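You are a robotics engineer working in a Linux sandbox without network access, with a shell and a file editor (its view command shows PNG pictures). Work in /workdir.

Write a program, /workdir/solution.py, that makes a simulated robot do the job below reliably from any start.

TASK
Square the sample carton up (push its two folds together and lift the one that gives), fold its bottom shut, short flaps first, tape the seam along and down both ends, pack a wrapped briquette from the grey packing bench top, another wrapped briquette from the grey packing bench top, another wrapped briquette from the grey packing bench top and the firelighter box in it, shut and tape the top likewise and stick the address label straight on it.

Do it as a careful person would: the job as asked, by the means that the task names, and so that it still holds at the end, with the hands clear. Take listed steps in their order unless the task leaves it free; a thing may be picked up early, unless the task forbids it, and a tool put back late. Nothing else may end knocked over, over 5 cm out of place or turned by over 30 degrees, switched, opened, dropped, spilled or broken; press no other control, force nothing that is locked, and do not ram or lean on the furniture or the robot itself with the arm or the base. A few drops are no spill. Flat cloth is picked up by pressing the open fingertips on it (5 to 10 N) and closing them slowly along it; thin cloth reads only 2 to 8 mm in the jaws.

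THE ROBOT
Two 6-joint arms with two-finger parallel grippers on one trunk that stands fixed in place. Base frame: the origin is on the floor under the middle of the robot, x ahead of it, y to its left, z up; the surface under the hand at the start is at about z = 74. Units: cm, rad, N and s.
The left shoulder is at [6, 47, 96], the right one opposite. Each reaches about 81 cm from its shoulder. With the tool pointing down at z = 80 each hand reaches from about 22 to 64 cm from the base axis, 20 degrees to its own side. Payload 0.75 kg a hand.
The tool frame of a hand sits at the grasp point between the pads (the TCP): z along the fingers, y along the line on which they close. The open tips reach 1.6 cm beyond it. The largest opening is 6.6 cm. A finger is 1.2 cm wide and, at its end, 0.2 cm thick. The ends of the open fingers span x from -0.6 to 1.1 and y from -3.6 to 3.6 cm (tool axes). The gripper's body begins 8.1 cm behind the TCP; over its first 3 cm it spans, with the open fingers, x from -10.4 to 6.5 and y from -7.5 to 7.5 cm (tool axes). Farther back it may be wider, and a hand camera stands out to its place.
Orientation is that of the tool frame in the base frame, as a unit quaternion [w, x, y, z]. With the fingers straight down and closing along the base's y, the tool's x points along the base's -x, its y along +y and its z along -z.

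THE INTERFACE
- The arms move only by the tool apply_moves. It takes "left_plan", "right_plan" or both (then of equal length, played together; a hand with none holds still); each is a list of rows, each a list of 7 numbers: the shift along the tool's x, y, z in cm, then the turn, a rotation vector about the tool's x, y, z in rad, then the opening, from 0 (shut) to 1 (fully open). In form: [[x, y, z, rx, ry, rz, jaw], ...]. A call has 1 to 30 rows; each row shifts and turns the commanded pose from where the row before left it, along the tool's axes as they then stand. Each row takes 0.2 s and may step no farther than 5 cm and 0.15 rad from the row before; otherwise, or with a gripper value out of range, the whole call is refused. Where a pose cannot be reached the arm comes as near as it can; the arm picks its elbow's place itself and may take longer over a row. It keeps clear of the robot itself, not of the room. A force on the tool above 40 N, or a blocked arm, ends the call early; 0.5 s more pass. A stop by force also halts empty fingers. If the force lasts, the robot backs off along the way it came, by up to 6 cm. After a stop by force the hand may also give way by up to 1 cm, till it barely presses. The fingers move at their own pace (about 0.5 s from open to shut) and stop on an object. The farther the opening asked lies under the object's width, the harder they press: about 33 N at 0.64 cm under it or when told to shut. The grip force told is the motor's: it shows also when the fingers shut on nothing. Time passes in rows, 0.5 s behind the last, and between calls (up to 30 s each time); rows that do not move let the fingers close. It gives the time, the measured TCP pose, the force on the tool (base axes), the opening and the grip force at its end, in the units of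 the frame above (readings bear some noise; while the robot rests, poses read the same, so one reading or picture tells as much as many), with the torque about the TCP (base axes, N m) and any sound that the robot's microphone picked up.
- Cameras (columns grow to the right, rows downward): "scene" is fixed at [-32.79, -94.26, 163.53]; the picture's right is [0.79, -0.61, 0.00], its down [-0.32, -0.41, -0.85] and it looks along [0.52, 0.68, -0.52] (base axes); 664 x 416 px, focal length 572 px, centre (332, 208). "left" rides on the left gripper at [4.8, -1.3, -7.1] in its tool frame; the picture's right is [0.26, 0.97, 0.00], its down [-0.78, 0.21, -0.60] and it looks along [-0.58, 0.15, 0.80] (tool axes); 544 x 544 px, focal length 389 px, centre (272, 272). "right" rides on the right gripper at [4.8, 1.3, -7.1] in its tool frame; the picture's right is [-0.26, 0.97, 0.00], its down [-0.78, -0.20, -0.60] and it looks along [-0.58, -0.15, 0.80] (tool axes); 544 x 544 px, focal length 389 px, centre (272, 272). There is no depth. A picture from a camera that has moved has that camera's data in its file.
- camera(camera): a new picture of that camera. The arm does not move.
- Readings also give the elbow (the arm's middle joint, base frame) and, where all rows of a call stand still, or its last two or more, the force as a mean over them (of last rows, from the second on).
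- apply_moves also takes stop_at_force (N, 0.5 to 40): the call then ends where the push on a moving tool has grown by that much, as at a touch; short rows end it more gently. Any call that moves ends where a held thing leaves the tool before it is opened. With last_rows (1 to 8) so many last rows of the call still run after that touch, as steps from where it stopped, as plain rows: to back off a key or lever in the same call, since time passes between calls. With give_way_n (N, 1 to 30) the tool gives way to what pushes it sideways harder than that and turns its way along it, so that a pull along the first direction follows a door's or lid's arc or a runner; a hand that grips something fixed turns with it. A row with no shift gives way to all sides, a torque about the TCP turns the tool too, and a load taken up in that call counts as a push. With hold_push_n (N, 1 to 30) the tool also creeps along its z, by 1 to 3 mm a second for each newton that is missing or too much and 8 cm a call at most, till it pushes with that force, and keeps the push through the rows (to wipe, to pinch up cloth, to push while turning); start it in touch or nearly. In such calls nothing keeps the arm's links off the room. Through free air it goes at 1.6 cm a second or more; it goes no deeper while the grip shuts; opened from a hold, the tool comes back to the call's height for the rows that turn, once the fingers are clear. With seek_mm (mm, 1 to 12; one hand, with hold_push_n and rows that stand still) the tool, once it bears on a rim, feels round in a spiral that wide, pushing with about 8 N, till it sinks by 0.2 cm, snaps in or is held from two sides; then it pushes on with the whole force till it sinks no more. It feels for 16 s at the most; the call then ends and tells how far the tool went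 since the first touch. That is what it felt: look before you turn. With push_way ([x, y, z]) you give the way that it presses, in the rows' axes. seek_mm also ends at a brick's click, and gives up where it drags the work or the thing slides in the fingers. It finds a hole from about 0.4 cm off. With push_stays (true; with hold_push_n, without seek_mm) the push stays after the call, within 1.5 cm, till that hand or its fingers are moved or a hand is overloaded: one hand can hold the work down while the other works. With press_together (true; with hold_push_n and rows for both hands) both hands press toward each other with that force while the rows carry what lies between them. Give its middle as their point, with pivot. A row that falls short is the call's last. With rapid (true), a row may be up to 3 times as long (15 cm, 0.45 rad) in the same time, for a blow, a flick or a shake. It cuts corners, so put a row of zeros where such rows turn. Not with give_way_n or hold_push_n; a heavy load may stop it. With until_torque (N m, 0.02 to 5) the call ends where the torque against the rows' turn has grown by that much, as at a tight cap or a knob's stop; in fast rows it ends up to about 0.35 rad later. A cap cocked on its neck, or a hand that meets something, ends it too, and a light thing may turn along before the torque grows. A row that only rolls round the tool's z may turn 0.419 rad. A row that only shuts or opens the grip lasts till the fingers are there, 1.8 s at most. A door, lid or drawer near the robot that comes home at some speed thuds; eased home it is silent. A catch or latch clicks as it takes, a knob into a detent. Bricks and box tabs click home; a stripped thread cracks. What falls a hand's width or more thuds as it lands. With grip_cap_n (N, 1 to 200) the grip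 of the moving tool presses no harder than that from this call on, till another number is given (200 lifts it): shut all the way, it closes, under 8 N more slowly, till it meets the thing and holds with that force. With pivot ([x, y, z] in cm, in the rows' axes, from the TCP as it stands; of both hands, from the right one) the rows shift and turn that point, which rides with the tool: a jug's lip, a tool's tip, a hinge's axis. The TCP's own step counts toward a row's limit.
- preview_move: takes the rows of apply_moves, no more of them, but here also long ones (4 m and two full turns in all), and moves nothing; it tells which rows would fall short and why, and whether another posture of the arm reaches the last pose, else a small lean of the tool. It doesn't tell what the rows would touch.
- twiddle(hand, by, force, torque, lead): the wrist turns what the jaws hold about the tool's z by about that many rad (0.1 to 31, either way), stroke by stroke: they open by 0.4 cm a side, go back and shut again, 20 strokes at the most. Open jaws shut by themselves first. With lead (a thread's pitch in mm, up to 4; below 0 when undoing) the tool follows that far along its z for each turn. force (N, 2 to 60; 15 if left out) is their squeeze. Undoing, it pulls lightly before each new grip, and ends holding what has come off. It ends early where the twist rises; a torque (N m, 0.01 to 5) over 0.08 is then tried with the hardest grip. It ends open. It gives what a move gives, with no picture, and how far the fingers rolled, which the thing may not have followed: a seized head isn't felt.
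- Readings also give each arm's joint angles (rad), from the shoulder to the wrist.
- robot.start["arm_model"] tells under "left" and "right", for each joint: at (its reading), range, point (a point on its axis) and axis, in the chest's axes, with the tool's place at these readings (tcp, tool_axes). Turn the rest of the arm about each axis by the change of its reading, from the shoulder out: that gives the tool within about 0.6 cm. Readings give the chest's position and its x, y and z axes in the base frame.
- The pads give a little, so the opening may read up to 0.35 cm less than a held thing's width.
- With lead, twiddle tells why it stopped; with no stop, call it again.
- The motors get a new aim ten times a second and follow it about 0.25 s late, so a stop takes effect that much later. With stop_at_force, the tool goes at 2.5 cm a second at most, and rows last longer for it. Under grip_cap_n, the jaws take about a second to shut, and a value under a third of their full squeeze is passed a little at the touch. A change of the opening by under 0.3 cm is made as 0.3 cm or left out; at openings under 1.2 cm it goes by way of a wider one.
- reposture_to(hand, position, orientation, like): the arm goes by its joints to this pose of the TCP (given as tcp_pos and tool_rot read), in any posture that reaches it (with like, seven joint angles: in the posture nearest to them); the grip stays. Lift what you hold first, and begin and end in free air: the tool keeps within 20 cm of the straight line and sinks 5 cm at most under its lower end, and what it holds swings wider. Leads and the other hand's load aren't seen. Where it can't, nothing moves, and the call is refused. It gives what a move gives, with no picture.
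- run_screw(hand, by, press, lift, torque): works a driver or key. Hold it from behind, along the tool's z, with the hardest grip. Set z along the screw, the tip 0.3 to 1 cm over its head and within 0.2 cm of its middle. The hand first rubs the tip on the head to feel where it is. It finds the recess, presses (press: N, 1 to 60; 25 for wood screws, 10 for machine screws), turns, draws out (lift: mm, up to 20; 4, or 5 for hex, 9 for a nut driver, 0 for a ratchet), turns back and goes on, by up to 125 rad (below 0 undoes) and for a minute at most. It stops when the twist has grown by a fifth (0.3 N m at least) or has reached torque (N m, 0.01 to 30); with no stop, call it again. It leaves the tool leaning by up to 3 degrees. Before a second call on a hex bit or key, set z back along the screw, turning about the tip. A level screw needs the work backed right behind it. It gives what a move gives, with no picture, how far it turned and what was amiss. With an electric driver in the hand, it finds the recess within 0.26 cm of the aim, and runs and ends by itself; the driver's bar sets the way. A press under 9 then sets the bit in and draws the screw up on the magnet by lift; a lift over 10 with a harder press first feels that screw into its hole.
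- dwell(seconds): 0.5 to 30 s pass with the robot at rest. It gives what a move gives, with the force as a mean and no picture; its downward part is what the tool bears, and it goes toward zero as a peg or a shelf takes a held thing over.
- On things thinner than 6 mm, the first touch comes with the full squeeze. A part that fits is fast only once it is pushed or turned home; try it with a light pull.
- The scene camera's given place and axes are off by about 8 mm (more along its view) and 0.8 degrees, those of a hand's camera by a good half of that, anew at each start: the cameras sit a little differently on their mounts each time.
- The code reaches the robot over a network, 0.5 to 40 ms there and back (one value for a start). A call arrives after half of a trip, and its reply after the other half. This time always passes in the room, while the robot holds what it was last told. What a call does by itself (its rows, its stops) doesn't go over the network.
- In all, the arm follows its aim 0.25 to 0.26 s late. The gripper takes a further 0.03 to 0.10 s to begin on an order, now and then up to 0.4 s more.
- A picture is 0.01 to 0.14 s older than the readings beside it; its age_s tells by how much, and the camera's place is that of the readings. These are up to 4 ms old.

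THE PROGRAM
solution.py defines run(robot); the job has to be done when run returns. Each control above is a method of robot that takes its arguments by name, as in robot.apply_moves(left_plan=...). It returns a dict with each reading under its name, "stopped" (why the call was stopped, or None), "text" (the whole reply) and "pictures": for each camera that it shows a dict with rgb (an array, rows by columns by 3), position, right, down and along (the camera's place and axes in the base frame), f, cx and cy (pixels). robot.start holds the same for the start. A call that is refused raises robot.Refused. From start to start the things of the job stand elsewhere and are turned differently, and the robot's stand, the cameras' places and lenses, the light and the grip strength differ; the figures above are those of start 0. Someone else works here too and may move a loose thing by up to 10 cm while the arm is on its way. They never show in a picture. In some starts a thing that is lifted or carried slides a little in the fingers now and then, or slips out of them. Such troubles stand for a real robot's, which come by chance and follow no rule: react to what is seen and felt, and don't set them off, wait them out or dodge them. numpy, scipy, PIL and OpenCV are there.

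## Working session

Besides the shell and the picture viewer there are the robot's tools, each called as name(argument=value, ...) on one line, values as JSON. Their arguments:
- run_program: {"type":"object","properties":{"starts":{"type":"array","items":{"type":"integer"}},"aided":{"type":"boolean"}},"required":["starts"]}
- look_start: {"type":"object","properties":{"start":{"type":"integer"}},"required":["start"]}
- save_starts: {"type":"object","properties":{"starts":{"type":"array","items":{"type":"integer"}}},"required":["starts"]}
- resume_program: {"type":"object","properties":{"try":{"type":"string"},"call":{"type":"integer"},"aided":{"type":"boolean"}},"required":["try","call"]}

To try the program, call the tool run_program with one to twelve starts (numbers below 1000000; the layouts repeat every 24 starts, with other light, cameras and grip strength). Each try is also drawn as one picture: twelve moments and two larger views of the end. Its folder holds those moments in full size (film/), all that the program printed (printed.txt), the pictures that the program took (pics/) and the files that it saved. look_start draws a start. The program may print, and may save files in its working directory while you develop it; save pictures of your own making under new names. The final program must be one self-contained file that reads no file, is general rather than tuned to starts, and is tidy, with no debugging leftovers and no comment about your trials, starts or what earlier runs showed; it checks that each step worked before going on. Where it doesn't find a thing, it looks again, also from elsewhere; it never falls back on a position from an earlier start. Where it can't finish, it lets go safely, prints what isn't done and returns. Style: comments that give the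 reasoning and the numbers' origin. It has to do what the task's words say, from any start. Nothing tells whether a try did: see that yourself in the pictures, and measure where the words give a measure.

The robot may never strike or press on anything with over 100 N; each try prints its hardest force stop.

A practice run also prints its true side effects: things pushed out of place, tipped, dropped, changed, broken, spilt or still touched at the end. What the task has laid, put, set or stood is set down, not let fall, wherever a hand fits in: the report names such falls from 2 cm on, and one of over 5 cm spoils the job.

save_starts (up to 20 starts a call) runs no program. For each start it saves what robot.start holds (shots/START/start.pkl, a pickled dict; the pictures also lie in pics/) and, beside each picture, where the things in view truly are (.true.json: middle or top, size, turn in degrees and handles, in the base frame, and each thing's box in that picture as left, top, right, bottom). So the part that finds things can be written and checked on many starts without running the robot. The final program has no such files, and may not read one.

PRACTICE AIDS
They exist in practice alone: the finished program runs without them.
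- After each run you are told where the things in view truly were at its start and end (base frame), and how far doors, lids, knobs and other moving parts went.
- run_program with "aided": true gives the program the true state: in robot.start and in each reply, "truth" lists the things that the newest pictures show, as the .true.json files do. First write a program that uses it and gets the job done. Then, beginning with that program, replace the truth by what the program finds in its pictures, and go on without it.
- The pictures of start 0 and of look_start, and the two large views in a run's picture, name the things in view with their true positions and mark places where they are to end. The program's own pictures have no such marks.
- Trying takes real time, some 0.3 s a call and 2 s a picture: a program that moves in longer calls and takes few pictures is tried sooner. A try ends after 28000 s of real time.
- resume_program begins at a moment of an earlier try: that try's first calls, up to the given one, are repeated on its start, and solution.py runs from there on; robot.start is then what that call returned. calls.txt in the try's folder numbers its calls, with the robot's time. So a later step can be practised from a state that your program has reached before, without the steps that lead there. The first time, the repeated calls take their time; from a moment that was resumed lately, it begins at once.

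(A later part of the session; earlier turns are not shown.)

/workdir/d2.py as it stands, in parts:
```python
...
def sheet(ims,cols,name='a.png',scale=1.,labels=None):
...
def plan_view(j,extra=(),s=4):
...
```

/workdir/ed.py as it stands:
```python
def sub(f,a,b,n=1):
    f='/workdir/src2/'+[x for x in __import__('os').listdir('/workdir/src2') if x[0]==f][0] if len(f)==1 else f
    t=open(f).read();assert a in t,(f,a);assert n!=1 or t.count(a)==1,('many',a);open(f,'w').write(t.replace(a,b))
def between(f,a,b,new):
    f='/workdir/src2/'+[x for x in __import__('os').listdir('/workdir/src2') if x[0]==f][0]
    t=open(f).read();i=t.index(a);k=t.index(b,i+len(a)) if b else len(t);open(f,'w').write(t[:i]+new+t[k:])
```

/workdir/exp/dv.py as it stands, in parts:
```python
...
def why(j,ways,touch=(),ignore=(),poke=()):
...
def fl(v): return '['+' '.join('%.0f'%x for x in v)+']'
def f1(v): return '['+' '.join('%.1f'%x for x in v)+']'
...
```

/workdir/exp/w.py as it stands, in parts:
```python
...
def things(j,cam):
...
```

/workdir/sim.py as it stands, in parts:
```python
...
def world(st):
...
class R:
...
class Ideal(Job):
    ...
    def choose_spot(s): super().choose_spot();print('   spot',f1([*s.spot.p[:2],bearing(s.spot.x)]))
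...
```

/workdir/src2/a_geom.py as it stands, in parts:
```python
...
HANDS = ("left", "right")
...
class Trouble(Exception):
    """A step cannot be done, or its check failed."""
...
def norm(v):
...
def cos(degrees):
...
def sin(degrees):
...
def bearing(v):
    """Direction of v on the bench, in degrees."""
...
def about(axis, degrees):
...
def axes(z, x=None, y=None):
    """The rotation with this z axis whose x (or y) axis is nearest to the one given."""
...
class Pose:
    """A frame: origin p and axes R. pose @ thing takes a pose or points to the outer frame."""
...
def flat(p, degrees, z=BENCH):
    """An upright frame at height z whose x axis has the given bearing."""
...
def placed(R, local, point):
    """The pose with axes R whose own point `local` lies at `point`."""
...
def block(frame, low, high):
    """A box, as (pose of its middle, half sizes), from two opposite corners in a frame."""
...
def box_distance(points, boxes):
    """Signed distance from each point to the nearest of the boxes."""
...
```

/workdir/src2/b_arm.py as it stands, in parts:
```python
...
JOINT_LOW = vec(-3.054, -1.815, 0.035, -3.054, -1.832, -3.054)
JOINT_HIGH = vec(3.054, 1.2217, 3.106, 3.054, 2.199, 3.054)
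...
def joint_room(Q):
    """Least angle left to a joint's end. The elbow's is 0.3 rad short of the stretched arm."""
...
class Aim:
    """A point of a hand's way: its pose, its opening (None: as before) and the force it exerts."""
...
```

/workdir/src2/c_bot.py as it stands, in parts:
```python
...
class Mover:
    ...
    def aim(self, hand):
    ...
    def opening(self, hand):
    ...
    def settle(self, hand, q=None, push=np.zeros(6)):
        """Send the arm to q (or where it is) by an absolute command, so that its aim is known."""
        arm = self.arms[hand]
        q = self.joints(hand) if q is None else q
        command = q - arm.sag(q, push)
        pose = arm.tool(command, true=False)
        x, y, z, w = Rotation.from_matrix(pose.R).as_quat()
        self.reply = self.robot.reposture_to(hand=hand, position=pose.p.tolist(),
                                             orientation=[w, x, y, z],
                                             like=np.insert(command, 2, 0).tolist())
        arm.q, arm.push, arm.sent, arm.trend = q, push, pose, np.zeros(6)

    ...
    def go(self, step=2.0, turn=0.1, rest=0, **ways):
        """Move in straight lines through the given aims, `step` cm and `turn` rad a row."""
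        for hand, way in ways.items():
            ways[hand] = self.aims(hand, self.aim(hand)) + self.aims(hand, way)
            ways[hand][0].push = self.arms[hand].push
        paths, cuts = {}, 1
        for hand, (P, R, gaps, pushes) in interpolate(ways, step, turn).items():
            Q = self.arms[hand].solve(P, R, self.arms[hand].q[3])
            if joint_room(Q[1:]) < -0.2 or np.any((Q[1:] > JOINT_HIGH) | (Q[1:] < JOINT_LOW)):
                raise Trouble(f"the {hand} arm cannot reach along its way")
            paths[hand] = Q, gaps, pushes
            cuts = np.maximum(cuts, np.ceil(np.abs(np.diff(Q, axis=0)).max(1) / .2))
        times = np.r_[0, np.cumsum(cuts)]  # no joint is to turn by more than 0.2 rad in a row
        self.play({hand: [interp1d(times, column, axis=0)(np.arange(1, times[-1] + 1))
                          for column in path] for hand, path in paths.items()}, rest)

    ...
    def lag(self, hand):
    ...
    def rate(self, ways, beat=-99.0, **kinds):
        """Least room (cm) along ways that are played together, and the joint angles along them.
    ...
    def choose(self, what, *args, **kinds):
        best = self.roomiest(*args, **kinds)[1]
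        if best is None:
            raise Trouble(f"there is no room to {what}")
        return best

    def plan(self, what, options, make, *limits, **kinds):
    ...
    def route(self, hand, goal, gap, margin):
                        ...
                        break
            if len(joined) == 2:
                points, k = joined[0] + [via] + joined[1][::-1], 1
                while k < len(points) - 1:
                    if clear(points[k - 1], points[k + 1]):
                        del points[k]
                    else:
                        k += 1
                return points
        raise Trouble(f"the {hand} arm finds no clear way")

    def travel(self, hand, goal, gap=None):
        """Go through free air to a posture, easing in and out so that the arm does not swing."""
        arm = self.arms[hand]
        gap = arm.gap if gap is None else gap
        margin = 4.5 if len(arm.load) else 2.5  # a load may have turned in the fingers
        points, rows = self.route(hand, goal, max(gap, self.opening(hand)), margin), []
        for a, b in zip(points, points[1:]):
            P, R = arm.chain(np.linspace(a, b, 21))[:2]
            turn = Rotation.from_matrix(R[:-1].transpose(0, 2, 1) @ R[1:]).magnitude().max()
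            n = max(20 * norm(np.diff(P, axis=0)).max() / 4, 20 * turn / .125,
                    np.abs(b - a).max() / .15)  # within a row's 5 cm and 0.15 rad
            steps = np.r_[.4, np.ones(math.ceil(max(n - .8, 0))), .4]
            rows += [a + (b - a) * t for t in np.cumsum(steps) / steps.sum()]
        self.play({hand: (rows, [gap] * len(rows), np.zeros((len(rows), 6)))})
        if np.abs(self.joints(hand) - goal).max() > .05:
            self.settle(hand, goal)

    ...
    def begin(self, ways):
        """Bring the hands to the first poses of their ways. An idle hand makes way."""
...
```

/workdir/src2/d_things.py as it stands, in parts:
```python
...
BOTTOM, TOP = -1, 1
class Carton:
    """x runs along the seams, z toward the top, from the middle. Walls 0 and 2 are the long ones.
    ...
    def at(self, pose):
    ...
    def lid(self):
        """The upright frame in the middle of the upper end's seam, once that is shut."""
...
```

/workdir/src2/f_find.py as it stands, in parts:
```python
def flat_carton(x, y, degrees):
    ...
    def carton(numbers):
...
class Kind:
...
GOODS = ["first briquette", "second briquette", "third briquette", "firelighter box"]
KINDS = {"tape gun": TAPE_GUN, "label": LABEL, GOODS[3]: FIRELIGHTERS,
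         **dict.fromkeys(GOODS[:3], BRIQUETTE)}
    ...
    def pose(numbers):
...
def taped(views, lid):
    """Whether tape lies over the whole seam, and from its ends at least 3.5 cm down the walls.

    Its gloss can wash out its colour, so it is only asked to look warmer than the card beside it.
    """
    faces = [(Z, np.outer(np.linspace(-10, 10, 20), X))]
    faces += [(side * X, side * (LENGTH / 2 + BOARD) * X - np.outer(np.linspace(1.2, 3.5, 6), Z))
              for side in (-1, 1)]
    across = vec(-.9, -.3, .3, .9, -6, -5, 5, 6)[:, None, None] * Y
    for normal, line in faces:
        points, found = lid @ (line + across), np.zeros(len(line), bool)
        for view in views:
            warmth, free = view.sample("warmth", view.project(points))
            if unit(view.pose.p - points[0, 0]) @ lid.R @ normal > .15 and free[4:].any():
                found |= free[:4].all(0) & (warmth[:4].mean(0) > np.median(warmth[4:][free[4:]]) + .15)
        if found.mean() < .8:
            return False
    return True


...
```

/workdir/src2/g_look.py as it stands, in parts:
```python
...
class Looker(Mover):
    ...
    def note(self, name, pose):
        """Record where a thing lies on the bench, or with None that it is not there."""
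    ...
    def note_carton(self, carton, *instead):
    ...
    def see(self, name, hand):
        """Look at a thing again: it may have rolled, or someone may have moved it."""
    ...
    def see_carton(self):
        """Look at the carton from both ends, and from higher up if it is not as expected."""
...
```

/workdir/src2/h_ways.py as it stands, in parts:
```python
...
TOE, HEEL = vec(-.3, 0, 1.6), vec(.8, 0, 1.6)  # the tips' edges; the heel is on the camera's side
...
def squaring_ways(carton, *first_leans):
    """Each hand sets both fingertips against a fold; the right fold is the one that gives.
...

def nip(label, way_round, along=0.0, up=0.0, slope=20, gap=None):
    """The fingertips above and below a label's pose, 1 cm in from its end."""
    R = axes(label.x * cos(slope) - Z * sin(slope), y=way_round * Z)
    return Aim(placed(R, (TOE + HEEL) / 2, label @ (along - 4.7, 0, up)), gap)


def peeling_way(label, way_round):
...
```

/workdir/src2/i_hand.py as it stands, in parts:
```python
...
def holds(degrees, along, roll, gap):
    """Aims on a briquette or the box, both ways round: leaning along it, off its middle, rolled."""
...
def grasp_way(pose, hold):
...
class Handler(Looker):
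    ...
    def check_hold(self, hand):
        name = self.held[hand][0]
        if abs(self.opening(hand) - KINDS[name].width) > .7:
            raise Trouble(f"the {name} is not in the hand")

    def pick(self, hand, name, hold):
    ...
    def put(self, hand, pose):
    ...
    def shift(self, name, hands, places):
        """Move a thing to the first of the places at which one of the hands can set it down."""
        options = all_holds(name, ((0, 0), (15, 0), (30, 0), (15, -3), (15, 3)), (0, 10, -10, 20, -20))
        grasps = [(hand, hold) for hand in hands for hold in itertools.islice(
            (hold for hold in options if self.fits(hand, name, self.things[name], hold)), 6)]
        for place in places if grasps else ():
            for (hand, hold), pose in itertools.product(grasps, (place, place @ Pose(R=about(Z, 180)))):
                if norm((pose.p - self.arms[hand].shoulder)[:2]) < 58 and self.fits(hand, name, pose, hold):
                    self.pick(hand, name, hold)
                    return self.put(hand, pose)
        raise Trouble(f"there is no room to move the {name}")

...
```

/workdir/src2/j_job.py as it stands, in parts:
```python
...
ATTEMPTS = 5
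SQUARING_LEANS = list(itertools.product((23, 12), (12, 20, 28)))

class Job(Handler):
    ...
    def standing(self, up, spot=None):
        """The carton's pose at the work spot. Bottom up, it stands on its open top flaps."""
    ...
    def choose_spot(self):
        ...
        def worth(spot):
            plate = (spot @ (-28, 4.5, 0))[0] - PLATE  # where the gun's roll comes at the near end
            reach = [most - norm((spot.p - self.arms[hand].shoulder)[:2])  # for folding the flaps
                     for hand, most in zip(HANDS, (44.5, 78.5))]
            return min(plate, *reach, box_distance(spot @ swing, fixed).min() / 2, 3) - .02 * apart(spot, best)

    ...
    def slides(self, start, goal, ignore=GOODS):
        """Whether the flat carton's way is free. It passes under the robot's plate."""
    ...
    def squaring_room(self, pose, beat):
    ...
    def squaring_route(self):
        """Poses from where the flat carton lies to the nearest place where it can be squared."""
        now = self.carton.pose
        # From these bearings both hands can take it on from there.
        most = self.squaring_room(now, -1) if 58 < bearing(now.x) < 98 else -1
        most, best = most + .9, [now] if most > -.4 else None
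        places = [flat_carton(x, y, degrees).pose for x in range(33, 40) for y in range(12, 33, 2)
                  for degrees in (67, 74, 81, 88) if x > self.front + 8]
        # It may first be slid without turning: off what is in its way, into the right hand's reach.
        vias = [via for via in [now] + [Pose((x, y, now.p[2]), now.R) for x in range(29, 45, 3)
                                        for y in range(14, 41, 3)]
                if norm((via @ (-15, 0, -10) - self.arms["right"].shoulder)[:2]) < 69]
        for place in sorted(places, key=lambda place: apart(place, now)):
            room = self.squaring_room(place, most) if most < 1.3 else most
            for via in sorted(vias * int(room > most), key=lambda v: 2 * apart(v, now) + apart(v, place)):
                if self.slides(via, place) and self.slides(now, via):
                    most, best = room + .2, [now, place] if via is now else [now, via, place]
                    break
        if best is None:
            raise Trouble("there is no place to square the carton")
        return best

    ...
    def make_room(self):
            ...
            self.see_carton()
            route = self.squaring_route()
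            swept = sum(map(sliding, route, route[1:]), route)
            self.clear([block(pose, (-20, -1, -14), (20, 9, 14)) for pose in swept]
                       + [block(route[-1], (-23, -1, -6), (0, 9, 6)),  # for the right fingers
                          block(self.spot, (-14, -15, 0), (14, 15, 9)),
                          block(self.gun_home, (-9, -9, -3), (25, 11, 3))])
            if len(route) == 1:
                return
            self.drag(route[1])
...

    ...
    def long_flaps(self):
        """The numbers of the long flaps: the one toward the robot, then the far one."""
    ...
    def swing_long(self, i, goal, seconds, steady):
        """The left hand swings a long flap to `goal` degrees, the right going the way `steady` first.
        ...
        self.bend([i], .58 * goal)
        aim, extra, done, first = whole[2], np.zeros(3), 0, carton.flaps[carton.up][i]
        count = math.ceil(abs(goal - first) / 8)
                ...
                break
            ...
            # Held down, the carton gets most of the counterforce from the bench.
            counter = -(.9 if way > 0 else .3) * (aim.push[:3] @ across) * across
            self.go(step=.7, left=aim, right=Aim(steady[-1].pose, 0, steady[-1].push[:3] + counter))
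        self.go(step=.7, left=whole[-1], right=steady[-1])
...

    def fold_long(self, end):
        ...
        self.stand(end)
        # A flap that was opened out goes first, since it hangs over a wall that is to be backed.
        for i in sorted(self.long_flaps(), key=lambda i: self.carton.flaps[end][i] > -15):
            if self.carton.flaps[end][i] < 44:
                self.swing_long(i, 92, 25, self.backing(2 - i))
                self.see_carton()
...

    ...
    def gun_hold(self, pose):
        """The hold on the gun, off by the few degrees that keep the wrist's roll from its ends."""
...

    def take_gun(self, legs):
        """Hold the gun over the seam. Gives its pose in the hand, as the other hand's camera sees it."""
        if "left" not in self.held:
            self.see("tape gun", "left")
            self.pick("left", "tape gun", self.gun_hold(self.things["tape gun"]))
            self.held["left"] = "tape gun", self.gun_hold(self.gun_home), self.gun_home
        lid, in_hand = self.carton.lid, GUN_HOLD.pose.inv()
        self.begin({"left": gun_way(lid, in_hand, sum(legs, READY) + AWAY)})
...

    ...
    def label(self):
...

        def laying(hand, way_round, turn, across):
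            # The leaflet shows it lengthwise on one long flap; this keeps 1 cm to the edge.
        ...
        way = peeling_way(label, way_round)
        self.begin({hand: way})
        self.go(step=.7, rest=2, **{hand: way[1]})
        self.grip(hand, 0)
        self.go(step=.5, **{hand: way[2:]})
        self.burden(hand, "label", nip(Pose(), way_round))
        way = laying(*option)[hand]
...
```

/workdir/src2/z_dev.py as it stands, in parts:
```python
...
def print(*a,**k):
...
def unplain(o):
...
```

```bash
cd /workdir; cat tmp/lay.py; grep -n "def plan_view" -A25 d2.py; cat > tmp/lab.py <<'EOF'
import sys;A=sys.argv[1:];sys.argv=sys.argv[:1]
exec(open('/workdir/sim.py').read())
Ideal.loud=0
for st in A:
    r=R();r.start,S=world(int(st));j=Ideal(r);j.__dict__.update(unplain(S));Job.choose_spot(j)
    for n in GOODS: j.note(n,None)
    C=Carton(j.standing(TOP),90);C.flaps={1:np.full(4,90.),-1:np.full(4,90.)};j.note_carton(C)
    L=j.things['label'];print(st,int(st)%24,'spot',fl([*j.spot.p[:2],bearing(j.spot.x)]),'label',f1([*L.p[:2],bearing(L.x)]),'gun',fl([*j.things['tape gun'].p[:2],bearing(j.things['tape gun'].x)]),'front',j.front)
    for hand in HANDS:
        for w in (-1,1):
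            W={hand:peeling_way(L,w)};print('   ',hand,w,'%.1f'%j.rate(W,touch=('label',))[0],why(j,W,touch=('label',)))
EOF
./py tmp/lab.py 24 26 60 69 33 65 39 25
```

```text
import json,glob,pickle,numpy as np
for s in range(24):
    T={};B={}
    for f in glob.glob(f'shots/{s}/pics/*.true.json'):
        J=json.load(open(f));J=J if isinstance(J,list) else J.get('things',J)
        for t in J:
            if t['name']=='wrapped briquette': B[tuple(t['centre'])]=t
            else: T[t['name']]=t
    def f(n):
        t=T.get(n) if isinstance(n,str) else n
        if t is None: return '      -       '
        c=t.get('centre',t.get('top'));return '(%3.0f,%3.0f,%4.0f)'%(c[0],c[1],t.get('yaw',0))
    t=T.get('sample carton inside');c='      -       '
    if t:
        a=np.radians(t['yaw']);ex=np.array([np.cos(a),np.sin(a)]);ey=np.array([-ex[1],ex[0]]);p=np.array(t['top'][:2])+4.5*ey+7.5*ex;c='(%3.0f,%3.0f,%4.0f)'%(*p,t['yaw'])
    print('%2d'%s,'C',c,'G',f('red tape gun'),'F',f('label feeder'),'Lf',f('carton leaflet'),'Bx',f('firelighter box'),*[f(b) for b in sorted(B.values(),key=lambda t:-t['centre'][1])])
    if s==0: print([(k,v.get('centre',v.get('top')),v.get('size')) for k,v in T.items() if 'bench' in k or 'leaf' in k])
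66:def plan_view(j,extra=(),s=4):
67-    im=np.full((150*s,80*s,3),255,np.uint8);P=lambda p:np.int32(np.c_[(p[:,0]-10)*s,(95-p[:,1])*s])
68-    for x in range(20,90,10): cv2.line(im,((x-10)*s,0),((x-10)*s,150*s),(225,)*3);cv2.putText(im,str(x),((x-10)*s,150*s-3),0,.3,(0,0,0))
69-    for y in range(-50,100,10): cv2.line(im,(0,(95-y)*s),(80*s,(95-y)*s),(225,)*3);cv2.putText(im,str(y),(0,(95-y)*s),0,.3,(0,0,0))
70-    cv2.line(im,(int((j.front-10)*s),0),(int((j.front-10)*s),150*s),(0,150,0))
71-    for n,B in list(j.world.items())+[('x',extra)]:
72-        if n in('bench','robot'): continue
73-        for b in B: cv2.polylines(im,[cv2.convexHull(P(corners_of(b)))],True,(200,120,0) if n=='carton' else (255,0,255) if n=='x' else (0,0,0))
74-    return im
75-def pv(p,S):
76-    arms=unplain(S['arms']);h=p['cam'];r=p['read'];q=lambda h:np.delete(r[h+'_joint angles'],2);o=OTHER[h];a=arms[h]
77-    T=camera_pose(p)@a.mount.inv();Q=Arm(h).solve(T.p[None],T.R[None],q(h)[3])[0]
78-    v=View(p,a,Q,r[h+'_finger_gap'],arms[o].spheres(q(o),r[o+'_finger_gap']));v.truth=p['truth'] or [];v.n=p['n'];v.S=S;v.k=S['k'] or 0;v.raw=p['rgb'];return v
79-def batch(run,sts='*'):
80-    for f in sorted(glob.glob(f'/workdir/tmp/P{run}_{sts}.pkl')): yield f.split('_')[-1][:-4],pickle.load(open(f,'rb'))
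24 0 spot [35 25 66] label [54.0 13.0 -37.0] gun [38 66 24] front 25.0
    left -1 -1.7  l/9: carton r1 s15 -1.7;
    left 1 -1.7  l/9: carton r1 s14 -1.7;
    right -1 -5.9  r/9: joint2 r0 -5.9; carton r2 s21 0.7; room r2 s33 0.8;
    right 1 -10.2  r/9: joint2 r0 -5.9; wrist -10.2; room r2 s33 0.8;
26 2 spot [37 20 66] label [43.5 -13.0 11.0] gun [36 49 30] front 18.0
    left -1 -17.9  l/9: joint2 r0 -6.0; wrist -17.9;
    left 1 -6.0  l/9: joint2 r0 -6.0;
    right -1 -0.1  r/9:
    right 1 -0.0  r/9:
60 12 spot [34 21 72] label [42.8 -7.4 16.2] gun [31 47 22] front 18.0
    left -1 -6.0  l/9: joint2 r0 -6.0;
    left 1 -16.3  l/9: joint2 r0 -6.0; wrist -16.3;
    right -1 -0.2  r/9:
    right 1 -0.1  r/9:
69 21 spot [35 23 69] label [57.0 13.0 -10.4] gun [45 68 -5] front 25.5
    left -1 -1.9  l/9: carton r5 s17 -1.9;
    left 1 -1.9  l/9: carton r5 s12 -1.9;
    right -1 -5.9  r/9: joint2 r0 -5.9; room r2 s33 0.5; carton r2 s19 -0.6;
    right 1 -42.9  r/9: joint2 r0 -5.9; wrist -42.9; room r2 s33 0.5; carton r5 s12 0.5;
33 9 spot [34 26 72] label [45.5 4.5 17.0] gun [26 64 -6] front 18.0
    left -1 1.0  l/9:
    left 1 1.1  l/9:
    right -1 1.0  r/9:
    right 1 1.1  r/9:
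65 17 spot [36 22 72] label [45.3 -5.7 -3.9] gun [31 47 11] front 18.0
    left -1 0.6  l/9:
    left 1 0.6  l/9:
    right -1 0.6  r/9:
    right 1 0.6  r/9:
39 15 spot [34 25 72] label [45.0 0.5 -1.0] gun [28 58 12] front 18.0
    left -1 0.5  l/9:
    left 1 0.5  l/9:
    right -1 0.5  r/9:
    right 1 0.5  r/9:
25 1 spot [36 22 69] label [46.5 -6.5 11.0] gun [38 49 30] front 18.0
    left -1 -4.1  l/9: joint1 r2 -4.1;
    left 1 -6.1  l/9: joint2 r0 -6.1;
    right -1 1.1  r/9:
    right 1 1.2  r/9:
```

```bash
cd /workdir; cat > tmp/pvw.py <<'EOF'
import sys;A=sys.argv[1:];sys.argv=sys.argv[:1]
exec(open('/workdir/sim.py').read())
Ideal.loud=0;ims=[]
for st in A:
    r=R();r.start,S=world(int(st));j=Ideal(r);j.__dict__.update(unplain(S));Job.choose_spot(j)
    ims.append(plan_view(j,[block(j.spot,(-11,-7.5,0),(11,7.5,1))]))
sheet(ims,5,labels=A)
EOF
./py tmp/pvw.py 33 65 39 24 70; python3 tmp/lay.py
```

```text
 0 C ( 41, 38, -61) G       -        F       -        Lf       -        Bx ( 49, -9, 163) ( 33, 14, -12) ( 38,  5,  -2) ( 33, -2,  -4)
[]
 1 C ( 34, 22,-129) G       -        F ( 49, -6, -77) Lf       -        Bx ( 47,-29,-163) ( 33, -4,   9) ( 28,-13,  15) ( 26,-24, -24)
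 2 C ( 37, 16,-125) G       -        F ( 47,-13, -82) Lf       -        Bx ( 49,-28,-171) ( 27, -6,  -9) ( 29,-14,   6) ( 34,-30, -69)
 3 C ( 41, 23, -78) G       -        F ( 49, -9, -53) Lf       -        Bx ( 40,-24,-141) ( 26, -3, -23) ( 30,-14, -15) ( 28,-25,-136)
 4 C ( 36, 19,-119) G       -        F ( 47,-11, -96) Lf       -        Bx ( 53,-23,  -9) ( 31,-14,-124) ( 31,-29,  -1) ( 29,-36,  19)
 5 C ( 33, 22, -77) G       -        F ( 48, -8,-107) Lf ( 68, 14, -87) Bx ( 43,-22,   2) ( 27, -2,  12) ( 31,-18,  -5) ( 41,-34,-116)
 6 C ( 32, 14, -53) G       -        F ( 49,-19,-103) Lf ( 71,  3, -91) Bx ( 38,-38, 110) ( 27, -8, -23) ( 26,-18,  23) ( 35,-29, 175)
 7 C ( 54, 33, -73) G       -        F ( 58,  8, -76) Lf       -        Bx ( 40,-16,  70) ( 34, 16, -38) ( 34,  7,   5) ( 42, -4,  -4)
 8 C ( 43, 19, -90) G       -        F ( 45,-10,-108) Lf       -        Bx ( 38,-23,   3) ( 27, -4, -11) ( 30,-14,  30) ( 33,-32,  -8)
 9 C ( 29, 25, -71) G       -        F ( 48,  5, -70) Lf       -        Bx ( 54,-10, 106) ( 34,  1,-118) ( 28,-13,   0) ( 28,-23,  48)
10 C ( 34, 14, -90) G       -        F ( 47,-14, -90) Lf       -        Bx ( 49,-30, -29) ( 27,-12,   0) ( 27,-19,   2) ( 37,-29,  75)
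11 C ( 34, 24, -90) G ( 36, 57,  10) F ( 47, -4, -90) Lf ( 69, 24, -90) Bx ( 52,-16,  -2) ( 27, -2,   0) ( 27, -9,   2) ( 45,-26,   3)
12 C ( 37, 20,-127) G       -        F ( 45, -7, -74) Lf       -        Bx ( 50,-21, -63) ( 26, -3,  18) ( 29,-13,  -8) ( 29,-25, -16)
13 C ( 34, 19, -90) G       -        F ( 47,-10, -90) Lf       -        Bx ( 40,-24, -35) ( 27, -6,   0) ( 27,-14,   2) ( 27,-21,   4)
14 C ( 34, 19, -90) G       -        F       -        Lf       -        Bx ( 48,-29, -64) ( 27, -6,   0) ( 27,-14,   2) ( 27,-21,   4)
15 C ( 34, 29, -90) G       -        F ( 47,  0, -90) Lf       -        Bx ( 47,-19, 122) ( 36, -1,  89) ( 27, -4,   2) ( 33,-12, 172)
16 C ( 38, 25, -93) G       -        F       -        Lf       -        Bx ( 51,-24,  -6) ( 27,  1,   0) ( 31, -8,  29) ( 28,-19,   4)
17 C ( 38, 21, -81) G       -        F ( 48, -6, -94) Lf       -        Bx ( 44,-32, -60) ( 32, -4,   6) ( 29,-17, -23) ( 43,-19, 153)
18 C ( 34, 14, -90) G       -        F ( 47,-14, -90) Lf       -        Bx ( 46,-27, 174) ( 27,-12,   0) ( 27,-19,   2) ( 27,-26,   4)
19 C ( 35, 15,-109) G       -        F ( 48, -9, -72) Lf       -        Bx ( 53,-23,  28) ( 28, -7,   3) ( 26,-18, -12) ( 38,-26, 114)
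20 C ( 31, 22,-116) G       -        F       -        Lf ( 63, 20, -90) Bx ( 50,-28,  41) ( 27, -5,-161) ( 34,-14, -13) ( 26,-22,  -3)
21 C ( 38, 37, -95) G       -        F       -        Lf       -        Bx ( 49, -3, -15) ( 34, 15,  20) ( 40,  6, -11) ( 40,-14, -13)
22 C ( 34, 29, -90) G       -        F ( 47,  0, -90) Lf       -        Bx ( 39,-18, -83) ( 27,  4,   0) ( 27, -4,   2) ( 27,-11,   4)
23 C ( 34, 24, -90) G       -        F ( 47, -4, -90) Lf ( 69, 24, -90) Bx ( 44,-24, 160) ( 27, -2,   0) ( 32, -9,-177) ( 27,-16,   4)
```

View /workdir/tmp/a.png

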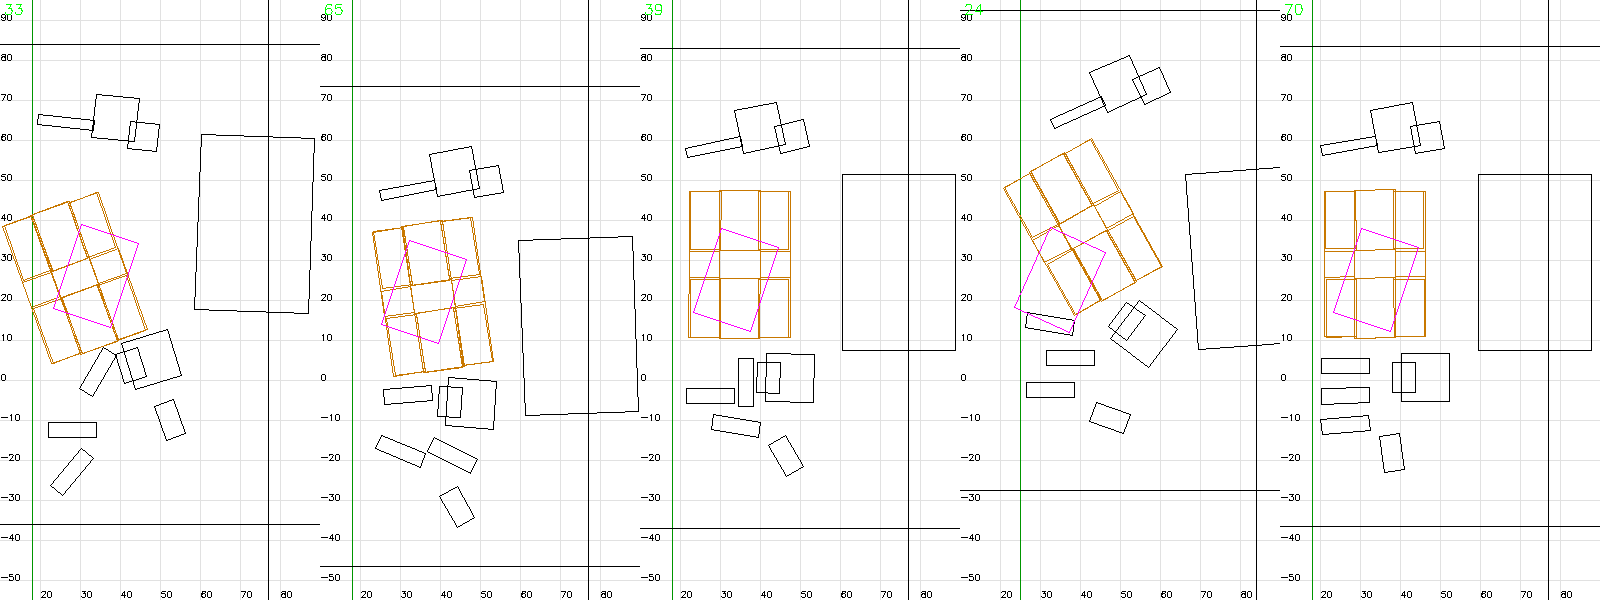

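```bash
cd /workdir; cat > tmp/sq.py <<'EOF'
import sys;A=sys.argv[1:];sys.argv=sys.argv[:1]
exec(open('/workdir/sim.py').read())
Ideal.loud=0
for st in A:
    r=R();r.start,S=world(int(st));j=Ideal(r);j.__dict__.update(unplain(S));now=j.carton.pose;print(st,f1([*now.p[:2],bearing(now.x)]));o=[]
    for x,y,d in itertools.product(range(30,40,1),range(14,37,2),(67,74,81,88,95)):
        P=flat_carton(x,y,d).pose;rm=j.squaring_room(P,-.5)
        if rm>-.5: o.append((rm,x,y,d,j.slides(now,P)))
    o.sort(reverse=True);print(len(o),[('%.1f'%a[0],*a[1:4],int(a[4])) for a in o[:25]])
    print([('%.1f'%a[0],*a[1:4]) for a in o if a[4]][:12])
    for x,y,d in [(35,22,81),(35,24,88),(35,28,88),(34,30,81)]:
        c=j.carton.at(flat_carton(x,y,d).pose);print(x,y,d,why(j,squaring_ways(c,23,20),touch=('bench',),ignore=('carton',*GOODS)))
EOF
./py tmp/sq.py 33 > tmp/o1 & ./py tmp/sq.py 65; wait; cat tmp/o1
```

```text
65 [38.2 20.8 98.5]
65 [('1.8', 36, 18, 74, 0), ('1.5', 35, 18, 74, 0), ('1.5', 39, 18, 67, 0), ('1.5', 38, 18, 67, 0), ('1.4', 37, 20, 67, 0), ('1.4', 34, 18, 81, 0), ('1.4', 34, 16, 81, 0), ('1.4', 37, 18, 67, 0), ('1.2', 37, 18, 74, 0), ('1.1', 38, 20, 67, 0), ('1.0', 35, 18, 81, 0), ('0.9', 35, 16, 81, 0), ('0.9', 37, 16, 74, 0), ('0.8', 36, 16, 74, 0), ('0.8', 33, 18, 88, 0), ('0.8', 35, 16, 74, 0), ('0.8', 33, 16, 88, 0), ('0.7', 33, 14, 88, 0), ('0.7', 38, 18, 74, 0), ('0.6', 38, 16, 74, 0), ('0.6', 36, 18, 81, 0), ('0.6', 32, 18, 88, 0), ('0.6', 32, 16, 88, 0), ('0.6', 32, 14, 88, 0), ('0.5', 36, 16, 81, 0)]
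[]
35 22 81  l/44: tape gun r42 s26 -1.0; r/44:
35 24 88  l/44: tape gun r3 s4 -2.0; r/44: label r2 s10 0.7;
35 28 88  l/44: tape gun r3 s2 -2.6; r/44: joint2 r10 -6.2;
34 30 81  l/44: tape gun r3 s2 -3.5; r/44: joint2 r9 -6.2;
33 [28.7 25.5 109.6]
49 [('1.5', 38, 28, 67, 0), ('1.3', 35, 28, 74, 0), ('1.2', 36, 28, 74, 0), ('1.1', 34, 26, 81, 0), ('1.0', 35, 30, 74, 0), ('0.9', 39, 28, 67, 0), ('0.9', 35, 26, 74, 0), ('0.9', 34, 30, 81, 0), ('0.9', 34, 28, 81, 0), ('0.6', 36, 26, 74, 0), ('0.6', 32, 28, 88, 0), ('0.6', 32, 24, 88, 0), ('0.6', 33, 24, 88, 0), ('0.6', 32, 26, 88, 0), ('0.5', 37, 28, 67, 0), ('0.4', 33, 30, 81, 0), ('0.4', 33, 28, 81, 0), ('0.4', 33, 26, 81, 0), ('0.4', 34, 26, 74, 0), ('0.4', 34, 28, 74, 0), ('0.4', 37, 28, 74, 0), ('0.4', 35, 26, 81, 0), ('0.3', 37, 26, 74, 0), ('0.2', 32, 30, 88, 0), ('0.2', 33, 24, 81, 0)]
[]
35 22 81  l/44: r/44:
35 24 88  l/44: r/44: label r7 s8 -0.8;
35 28 88  l/44: r/44: joint2 r10 -6.1; label r2 s10 -0.5;
34 30 81  l/44: r/44: joint2 r9 -6.1;
```

```bash
cd /workdir; cat > tmp/e1.py <<'EOF'
exec(open('/workdir/ed.py').read())
sub('c','''        self.reply = self.robot.reposture_to(hand=hand, position=pose.p.tolist(),
                                             orientation=[w, x, y, z],
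                                             like=np.insert(command, 2, 0).tolist())
''','''        with contextlib.suppress(self.robot.Refused):  # then it is as near there as it can come
            self.reply = self.robot.reposture_to(hand=hand, position=pose.p.tolist(),
                                                 orientation=[w, x, y, z],
                                                 like=np.insert(command, 2, 0).tolist())
''')
sub('c','''            if joint_room(Q[1:]) < -0.2 or np.any((Q[1:] > JOINT_HIGH) | (Q[1:] < JOINT_LOW)):
                raise Trouble(f"the {hand} arm cannot reach along its way")
            paths[hand] = Q, gaps, pushes
''','''            if joint_room(Q[1:]) < -0.2:
                raise Trouble(f"the {hand} arm cannot reach along its way")
            paths[hand] = np.clip(Q, JOINT_LOW + .01, JOINT_HIGH - .01), gaps, pushes
''')
sub('c','''        points, rows = self.route(hand, goal, max(gap, self.opening(hand)), margin), []
''','''        route, rows = functools.partial(self.route, hand, goal, max(gap, self.opening(hand))), []
        points = route(margin) or route(1)
        if not points:
            raise Trouble(f"the {hand} arm finds no clear way")
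''')
sub('c','''                return points
        raise Trouble(f"the {hand} arm finds no clear way")
''','''                return points
        return None
''')
# label
between('h','def nip(',None,'''def nip(label, way_round, swing, along=0.0, up=0.0, slope=20, gap=None):
    """The fingertips above and below a label's pose, 1 cm in from its end.

    `swing` turns the hand in the plane of its pads, which makes no difference to the label.
    """
    R = axes(label.x * cos(slope) - Z * sin(slope), y=way_round * Z) @ about(Y, way_round * swing)
    return Aim(placed(R, (TOE + HEEL) / 2, label @ (along - 4.7, 0, up)), gap)


def peeling_way(*how):
    return [nip(*how, -2.8, 1, gap=3), nip(*how),
            *[nip(*how, *at, gap=0) for at in ((0, 2.5), (-1, 4), (-3, 6), (-5, 9))]]


def laying_way(*how):
    """The label hangs by 34 degrees, so its far end sticks first; the hand swings down round that."""
    return [*[nip(*how, *at, gap=0) for at in
              ((1.7, 10), (1.7, 6.5), (1.5, 5), (.7, 3.5, 22), (.2, 2, 25), (0, 1, 27))],
            *[nip(*how, *at, 27, 1.2) for at in ((0, 1.3), (-5.3, 1.3), (-6, 5))]]
''')
between('j','        def laying(hand, way_round, turn, across):','        self.begin({hand: way})\n        self.go(step=.7, rest=2','''        def peeling(hand, *how):
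            return {hand: peeling_way(label, *how)}

        def laying(hand, how, turn, across):
            # The leaflet shows it lengthwise on one long flap; this keeps 1 cm to the edge.
            return {hand: laying_way(lid @ flat((0, across), turn, 0), *how)}

        options = ((hand, (way_round, swing), turn, across) for swing in (0, 20, -20, 35, -35, 50, -50)
                   for hand in HANDS[::-1] for way_round in (-1, 1)
                   if self.rate(peeling(hand, way_round, swing), touch=("label",))[0] > .2
                   for turn in (0, 180) for across in (3, -3))
        hand, how, *_ = option = self.choose("take the label", options, laying, .3, -.5, touch=("carton",))
        way = peeling(hand, *how)[hand]
''')
sub('j','nip(Pose(), way_round)','nip(Pose(), *how)')
sub('j','SQUARING_LEANS = list(itertools.product((23, 12), (12, 20, 28)))','SQUARING_LEANS = [(left, right) for right in (12, 20, 28, 40) for left in (23, 12)]')
sub('j','box_distance(spot @ swing, fixed).min() / 2, 3)','box_distance(spot @ swing, fixed).min(), 3)')
sub('j','for x in range(33, 40) for y in range(12, 33, 2)','for x in range(33, 40) for y in range(12, 35, 2)')
sub('j','''        if best is None:
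            raise Trouble("there is no place to square the carton")
        return best
''','''        return best
''')
sub('j','''            route = self.squaring_route()
''','''            route = self.squaring_route()
            if not route and norm(self.things["tape gun"].p - self.gun_home.p) < 4:
                self.pick_gun()  # it goes back to its own place after its first use
                self.put("left", self.gun_home + 8 * Y)
                route = self.squaring_route()
            if not route:
                raise Trouble("there is no place to square the carton")
''')
sub('j','''                          block(self.spot, (-14, -15, 0), (14, 15, 9)),
''','''                          block(self.spot, (-14, -15, 0), (14, 15, 9)),
                          block(self.spot, (-19, -5, 0), (19, 5, 9)),  # for the cameras, as it is turned
''')
sub('j','''    def take_gun(self, legs):''','''    def pick_gun(self):
        self.see("tape gun", "left")
        self.pick("left", "tape gun", self.gun_hold(self.things["tape gun"]))
        self.held["left"] = "tape gun", self.gun_hold(self.gun_home), self.gun_home

    def take_gun(self, legs):''')
sub('j','''            self.see("tape gun", "left")
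            self.pick("left", "tape gun", self.gun_hold(self.things["tape gun"]))
            self.held["left"] = "tape gun", self.gun_hold(self.gun_home), self.gun_home
        lid''','''            self.pick_gun()
        lid''')
sub('i','((0, 0), (15, 0), (30, 0), (15, -3), (15, 3))','((0, 0), (15, 0), (30, 0), (15, -3), (15, 3), (35, -3.3))')
sub('i','''        if abs(self.opening(hand) - KINDS[name].width) > .7:
''','''        width = KINDS[name].width  # a box that has fallen on its side is 2.9 cm wide
        if not min(width, 2.9) - .7 < self.opening(hand) < width + .7:
''')
between('j','        # A flap that was opened out goes first','            if self.carton.flaps[end][i] < 44:\n                raise','''        near, far = self.long_flaps()
        for i, steady in ((far, self.holding_down), (near, self.backing)):
            if self.carton.flaps[end][i] < 44:
                self.swing_long(i, 92, 25, steady(2 - i))
                self.see_carton()
''')
sub('j','''            counter = -(.9 if way > 0 else .3) * (aim.push[:3] @ across) * across
''','''            more = np.clip(more + .7 * self.lag("right") @ across, -4, 4)
            counter = (more - (.9 if way > 0 else .3) * aim.push[:3] @ across) * across
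''')
sub('j','aim, extra, done, first = whole[2], np.zeros(3), 0, carton.flaps[carton.up][i]','aim, extra, more, done, first = whole[2], np.zeros(3), 0, 0, carton.flaps[carton.up][i]')
sub('f','''(warmth[:4].mean(0) > np.median(warmth[4:][free[4:]]) + .15)''','''(abs(warmth[:4].mean(0) - np.median(warmth[4:][free[4:]])) > .12)''')
sub('f','so it is only asked to look warmer than the card beside it','so it is only asked to differ from the card beside it')
EOF
python3 tmp/e1.py; ./m; time bash simall
```

```text
#### start 24
   spot [35.0 24.0 66.0]
   shift first [38 6] [32 -10 180]
   shift third [32 14] [37 -18 0]
   drag [41 38 119] [32 35 119]
  NO ROOM turn the carton [(15, 5, 10, 0), (15, -5, 40, 90)]  l/23: carton r15 s7 0.9; r/23: joint1 r2 -0.2; carton r8 s7 0.2;
  NO ROOM turn the carton [(15, 5, 10, 0), (15, -5, 40, 90)]  l/17: r/17: joint1 r2 -0.2; carton r7 s7 0.2;
   drag [32 35 119] [33 33 107]
   drag [32 35 119] [33 33 107]
   drag [32 35 119] [33 33 107]
   drag [33 33 107] [34 30 88]
   slow make room 15
  NO ROOM square the carton [23, 40]  l/44: r/44: second briquette r3 s26 -0.7;
FAIL square the carton there is no room to square the carton  < attempt square plan choose choose>
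GAVE UP
#### start 25
   spot [37.0 20.0 66.0]
   shift first [34 -4] [37 -19 0]
   drag [34 23 52] [35 20 52]
   drag [35 20 52] [37 22 67]
END 540 135.8
#### start 26
   spot [37.0 20.0 66.0]
   shift third [26 -6] [25 -31 120]
   drag [37 16 55] [37 16 67]
END 533 136.8
#### start 27
   spot [37.0 20.0 66.0]
   shift third [26 -3] [30 -34 30]
   drag [40 23 102] [37 20 88]
END 536 125.5
#### start 28
   spot [37.0 20.0 66.0]
   drag [36 19 61] [36 20 74]
END 525 131.8
#### start 53
   spot [37.0 20.0 66.0]
   shift third [27 -2] [26 -8 -30]
   drag [33 21 102] [36 20 81]
END 526 122.7
#### start 30
   spot [35.0 18.0 69.0]
   shift third [26 -8] [25 -36 120]
   drag [32 14 127] [36 12 88]
   shift first [34 -30] [28 0 -60]
   shift third [25 -36] [28 0 120]
   shift firel [37 -38] [28 0 -60]
END 534 141.3
#### start 31
   spot [36.0 22.0 66.0]
   shift secon [34 7] [52 -13 0]
   shift third [34 16] [34 84 30]
   drag [54 33 107] [32 35 107]
   drag [32 35 107] [35 30 88]
   shift first [42 -4] [32 0 -30]
   shift secon [52 -13] [32 0 -30]
   shift firel [40 -16] [32 0 -30]
END 539 114.9
#### start 56
   spot [37.0 20.0 66.0]
   shift third [27 -3] [52 -22 180]
   drag [43 19 90] [37 20 74]
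   slow make room 17
END 536 124.9
#### start 33
   spot [34.0 26.0 72.0]
   shift third [34 2] [34 0 30]
   drag [29 26 110] [33 32 81]
   slow make room 11
END 523 136.6
#### start 58
   spot [37.0 20.0 66.0]
   drag [34 14 90] [34 14 81]
END 522 137.0
#### start 59
   spot [37.0 21.0 69.0]
   drag [35 24 90] [35 24 81]
END 501 125.9
#### start 60
   spot [37.0 20.0 66.0]
   shift third [25 -3] [40 -22 -60]
   drag [37 20 54] [35 20 54]
   drag [35 20 54] [37 22 67]
END 545 117.2
#### start 61
   spot [37.0 20.0 66.0]
END 507 145.7
#### start 39
   spot [35.0 24.0 72.0]
FAIL make room there is no room to move the third briquette  < attempt make_room clear shift shift>
GAVE UP
#### start 64
   spot [35.0 22.0 72.0]
   drag [39 25 86] [37 26 81]
END 510 117.4
#### start 65
   spot [38.0 21.0 63.0]
   shift secon [32 -4] [32 -7 0]
   drag [38 21 98] [35 22 81]
   slow make room 26
END 535 129.4
#### start 67
   spot [37.0 20.0 66.0]
   shift secon [28 -7] [26 -26 -30]
END 529 130.9
#### start 44
   spot [35.0 19.0 72.0]
   shift first [28 -4] [42 -24 30]
   drag [31 22 64] [35 20 74]
END 534 140.3
#### start 69
   spot [35.0 21.0 69.0]
   shift secon [40 6] [36 -2 30]
   shift third [33 14] [60 29 -60]
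   drag [38 37 86] [35 32 86]
   drag [35 32 86] [35 30 88]
   shift first [41 -14] [32 0 -30]
   shift firel [49 -3] [32 0 -30]
FAIL lay the label on there is no room to take the label  < attempt label choose choose>
GAVE UP
#### start 70
   spot [35.0 24.0 72.0]
   shift third [26 3] [26 -19 0]
   drag [34 29 90] [39 30 67]
   slow make room 12
  NO ROOM take the label ['right', (-1, 50), 0, -3]  r/13: joint2 r0 -6.0; label r10 s17 -0.1;
FAIL lay the label on there is no room to take the label  < attempt label choose choose>
GAVE UP
#### start 71
   spot [37.0 21.0 66.0]
   drag [34 24 90] [35 24 74]
END 512 124.5
real	2m31.432s
user	4m51.837s
sys	0m0.603s
```

```bash
cd /workdir; cat > tmp/lab.py <<'EOF'
import sys;A=sys.argv[1:];sys.argv=sys.argv[:1]
exec(open('/workdir/sim.py').read())
Ideal.loud=0
for st in A:
    r=R();r.start,S=world(int(st));j=Ideal(r);j.__dict__.update(unplain(S));Job.choose_spot(j)
    for n in GOODS: j.note(n,None)
    C=Carton(j.standing(TOP),90);C.flaps={1:np.full(4,90.),-1:np.full(4,90.)};j.note_carton(C)
    L=j.things['label'];print(st,int(st)%24,'spot',fl([*j.spot.p[:2],bearing(j.spot.x)]),'label',f1([*L.p[:2],bearing(L.x)]),'front',j.front)
    for hand in HANDS:
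      for sw in (0,25,-25,50,-50):
        for w in (1,):
            W={hand:peeling_way(L,w,sw)};print('   ',hand[0],w,sw,'%.1f'%j.rate(W,touch=('label',))[0],why(j,W,touch=('label',)),end=' || ')
            o=max(itertools.product((1,-1),(0,180),(3,-3)),key=lambda o:j.rate({hand:laying_way(C.lid@flat((0,o[2]),o[1],0),o[0],sw)},touch=('carton',))[0])
            print(o,why(j,{hand:laying_way(C.lid@flat((0,o[2]),o[1],0),o[0],sw)},touch=('carton',)))
EOF
./py tmp/lab.py 69 70 24; cat > tmp/gr.py <<'EOF'
import sys;A=sys.argv[1:];sys.argv=sys.argv[:1]
exec(open('/workdir/sim.py').read())
r=R();r.start,S=world(39);j=Ideal(r);j.__dict__.update(unplain(S));n='third briquette';print(j.things[n].p)
o=[]
for g,roll,gap,hand in itertools.product([(0,0),(15,-3),(35,-3.3),(50,-3.5),(25,-4),(0,-4),(45,0)],(0,10,20,30,-10,-20,-30),(5.04,),HANDS):
    for k,h in enumerate(holds(*g,roll,gap)):
        W={hand:grasp_way(j.things[n],h)};o.append((j.rate(W,ignore=(n,),poke=('bench',))[0],g,roll,k,why(j,W,ignore=(n,),poke=('bench',))))
for x in sorted(o,reverse=True)[:8]: print(x)
EOF
./py tmp/gr.py
```

```text
69 21 spot [35 21 69] label [57.0 13.0 -10.4] front 25.5
    l 1 0 -1.8  l/9: carton r2 s12 -1.8; || (-1, 180, -3)  l/13:
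    l 1 25 -1.7  l/9: carton r1 s12 -1.7; || (-1, 180, -3)  l/13:
    l 1 -25 -1.9  l/9: carton r0 s14 -1.9; || (1, 180, -3)  l/13:
    l 1 50 -1.4  l/9: joint1 r2 0.3; carton r0 s26 -1.4; || (-1, 180, 3)  l/13:
    l 1 -50 -3.1  l/9: carton r2 s24 -3.1; || (1, 180, 3)  l/13: joint4 r0 0.6; carton r6 s26 -0.6;
    r 1 0 -42.9  r/9: joint2 r0 -5.9; wrist -42.9; room r2 s33 0.5; carton r4 s12 -1.3; || (1, 0, -3)  r/13:
    r 1 25 -5.9  r/9: joint2 r0 -5.9; room r2 s34 -0.1; carton r1 s12 -1.8; || (-1, 0, -3)  r/13:
    r 1 -25 -41.6  r/9: joint2 r0 -5.9; wrist -41.6; room r2 s33 0.6; || (1, 0, -3)  r/13:
    r 1 50 -0.6  r/9: joint1 r2 0.6; carton r7 s12 -0.6; || (-1, 0, 3)  r/13: joint2 r0 -0.6; carton r6 s26 -0.6;
    r 1 -50 -43.3  r/9: joint2 r0 -5.9; wrist -43.3; room r2 s33 0.3; || (1, 0, -3)  r/13: carton r4 s12 -0.4;
70 22 spot [35 24 72] label [43.8 0.6 -0.3] front 18.0
    l 1 0 -0.1  l/9: || (-1, 180, 3)  l/13:
    l 1 25 0.0  l/9: joint1 r2 0.2; || (-1, 180, -3)  l/13:
    l 1 -25 0.1  l/9: || (1, 180, -3)  l/13:
    l 1 50 -6.0  l/9: joint1 r2 -6.0; || (-1, 180, 3)  l/13:
    l 1 -50 -2.4  l/9: carton r2 s24 -2.4; || (1, 0, -3)  l/13: carton r6 s26 -0.6;
    r 1 0 -0.1  r/9: || (-1, 0, -3)  r/13:
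    r 1 25 0.0  r/9: || (1, 0, 3)  r/13:
    r 1 -25 -0.8  r/9: joint1 r2 -0.8; || (1, 0, -3)  r/13:
    r 1 50 1.4  r/9: || (1, 0, 3)  r/13: joint2 r0 -6.0;
    r 1 -50 -43.8  r/9: joint2 r0 -6.0; wrist -43.8; || (-1, 0, 3)  r/13: joint2 r0 -6.0; robot r6 s19 -0.6;
24 0 spot [35 24 66] label [54.0 13.0 -37.0] front 25.0
    l 1 0 -1.9  l/9: carton r2 s14 -1.9; || (1, 180, -3)  l/13:
    l 1 25 -2.4  l/9: carton r2 s23 -2.4; || (-1, 180, -3)  l/13:
    l 1 -25 -1.9  l/9: carton r0 s14 -1.9; || (1, 180, -3)  l/13:
    l 1 50 -3.1  l/9: carton r1 s23 -3.1; || (-1, 180, 3)  l/13:
    l 1 -50 -1.9  l/9: carton r0 s23 -1.9; || (1, 180, 3)  l/13: joint4 r0 0.5; wrist 0.9; carton r6 s26 -0.6;
    r 1 0 -10.2  r/9: joint2 r0 -5.9; wrist -10.2; room r2 s33 0.8; || (1, 0, 3)  r/13:
    r 1 25 -8.9  r/9: joint2 r0 -5.9; wrist -8.9; carton r0 s10 -0.2; room r2 s33 0.4; || (-1, 0, -3)  r/13:
    r 1 -25 -19.7  r/9: joint2 r0 -5.9; wrist -19.7; room r2 s33 0.8; || (1, 0, -3)  r/13:
    r 1 50 -6.1  r/9: joint1 r2 -6.1; carton r3 s12 -1.8; room r2 s33 -0.5; || (1, 0, 3)  r/13: joint2 r0 -5.9; carton r4 s12 -0.2; room r6 s34 0.8;
    r 1 -50 -90.8  r/9: joint4 r8 -8.7; wrist -90.8; room r2 s34 0.5; || (1, 0, 3)  r/13: joint2 r0 -5.9; robot r10 s12 -1.7;
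[36.5 -0.5 75.9]
(np.float64(-0.04763819346774956), (50, -3.5), -30, 1, ' l/4: bench r3 s7 0.1; carton r3 s26 0.4; label r1 s0 -0.0;')
(np.float64(-0.13293814000929205), (35, -3.3), -30, 1, ' l/4: wrist 0.7; bench r3 s7 0.2; label r2 s2 -0.1;')
(np.float64(-0.13818098193206296), (0, -4), -30, 1, ' l/4: bench r3 s7 0.4; label r1 s0 -0.1;')
(np.float64(-0.1381809819320705), (0, -4), -30, 1, ' r/4: bench r3 s7 0.4; label r1 s0 -0.1;')
(np.float64(-0.14602625163459937), (25, -4), -30, 1, ' l/4: bench r3 s7 0.3; label r1 s0 -0.1;')
(np.float64(-0.1737344122808957), (15, -3), -30, 1, ' l/4: bench r3 s7 0.3; label r1 s0 -0.2;')
(np.float64(-0.1737344122809099), (15, -3), -30, 1, ' r/4: bench r3 s7 0.3; label r1 s0 -0.2;')
(np.float64(-0.21944177069069015), (25, -4), -20, 1, ' l/4: bench r3 s7 0.8; label r1 s0 -0.2;')
```

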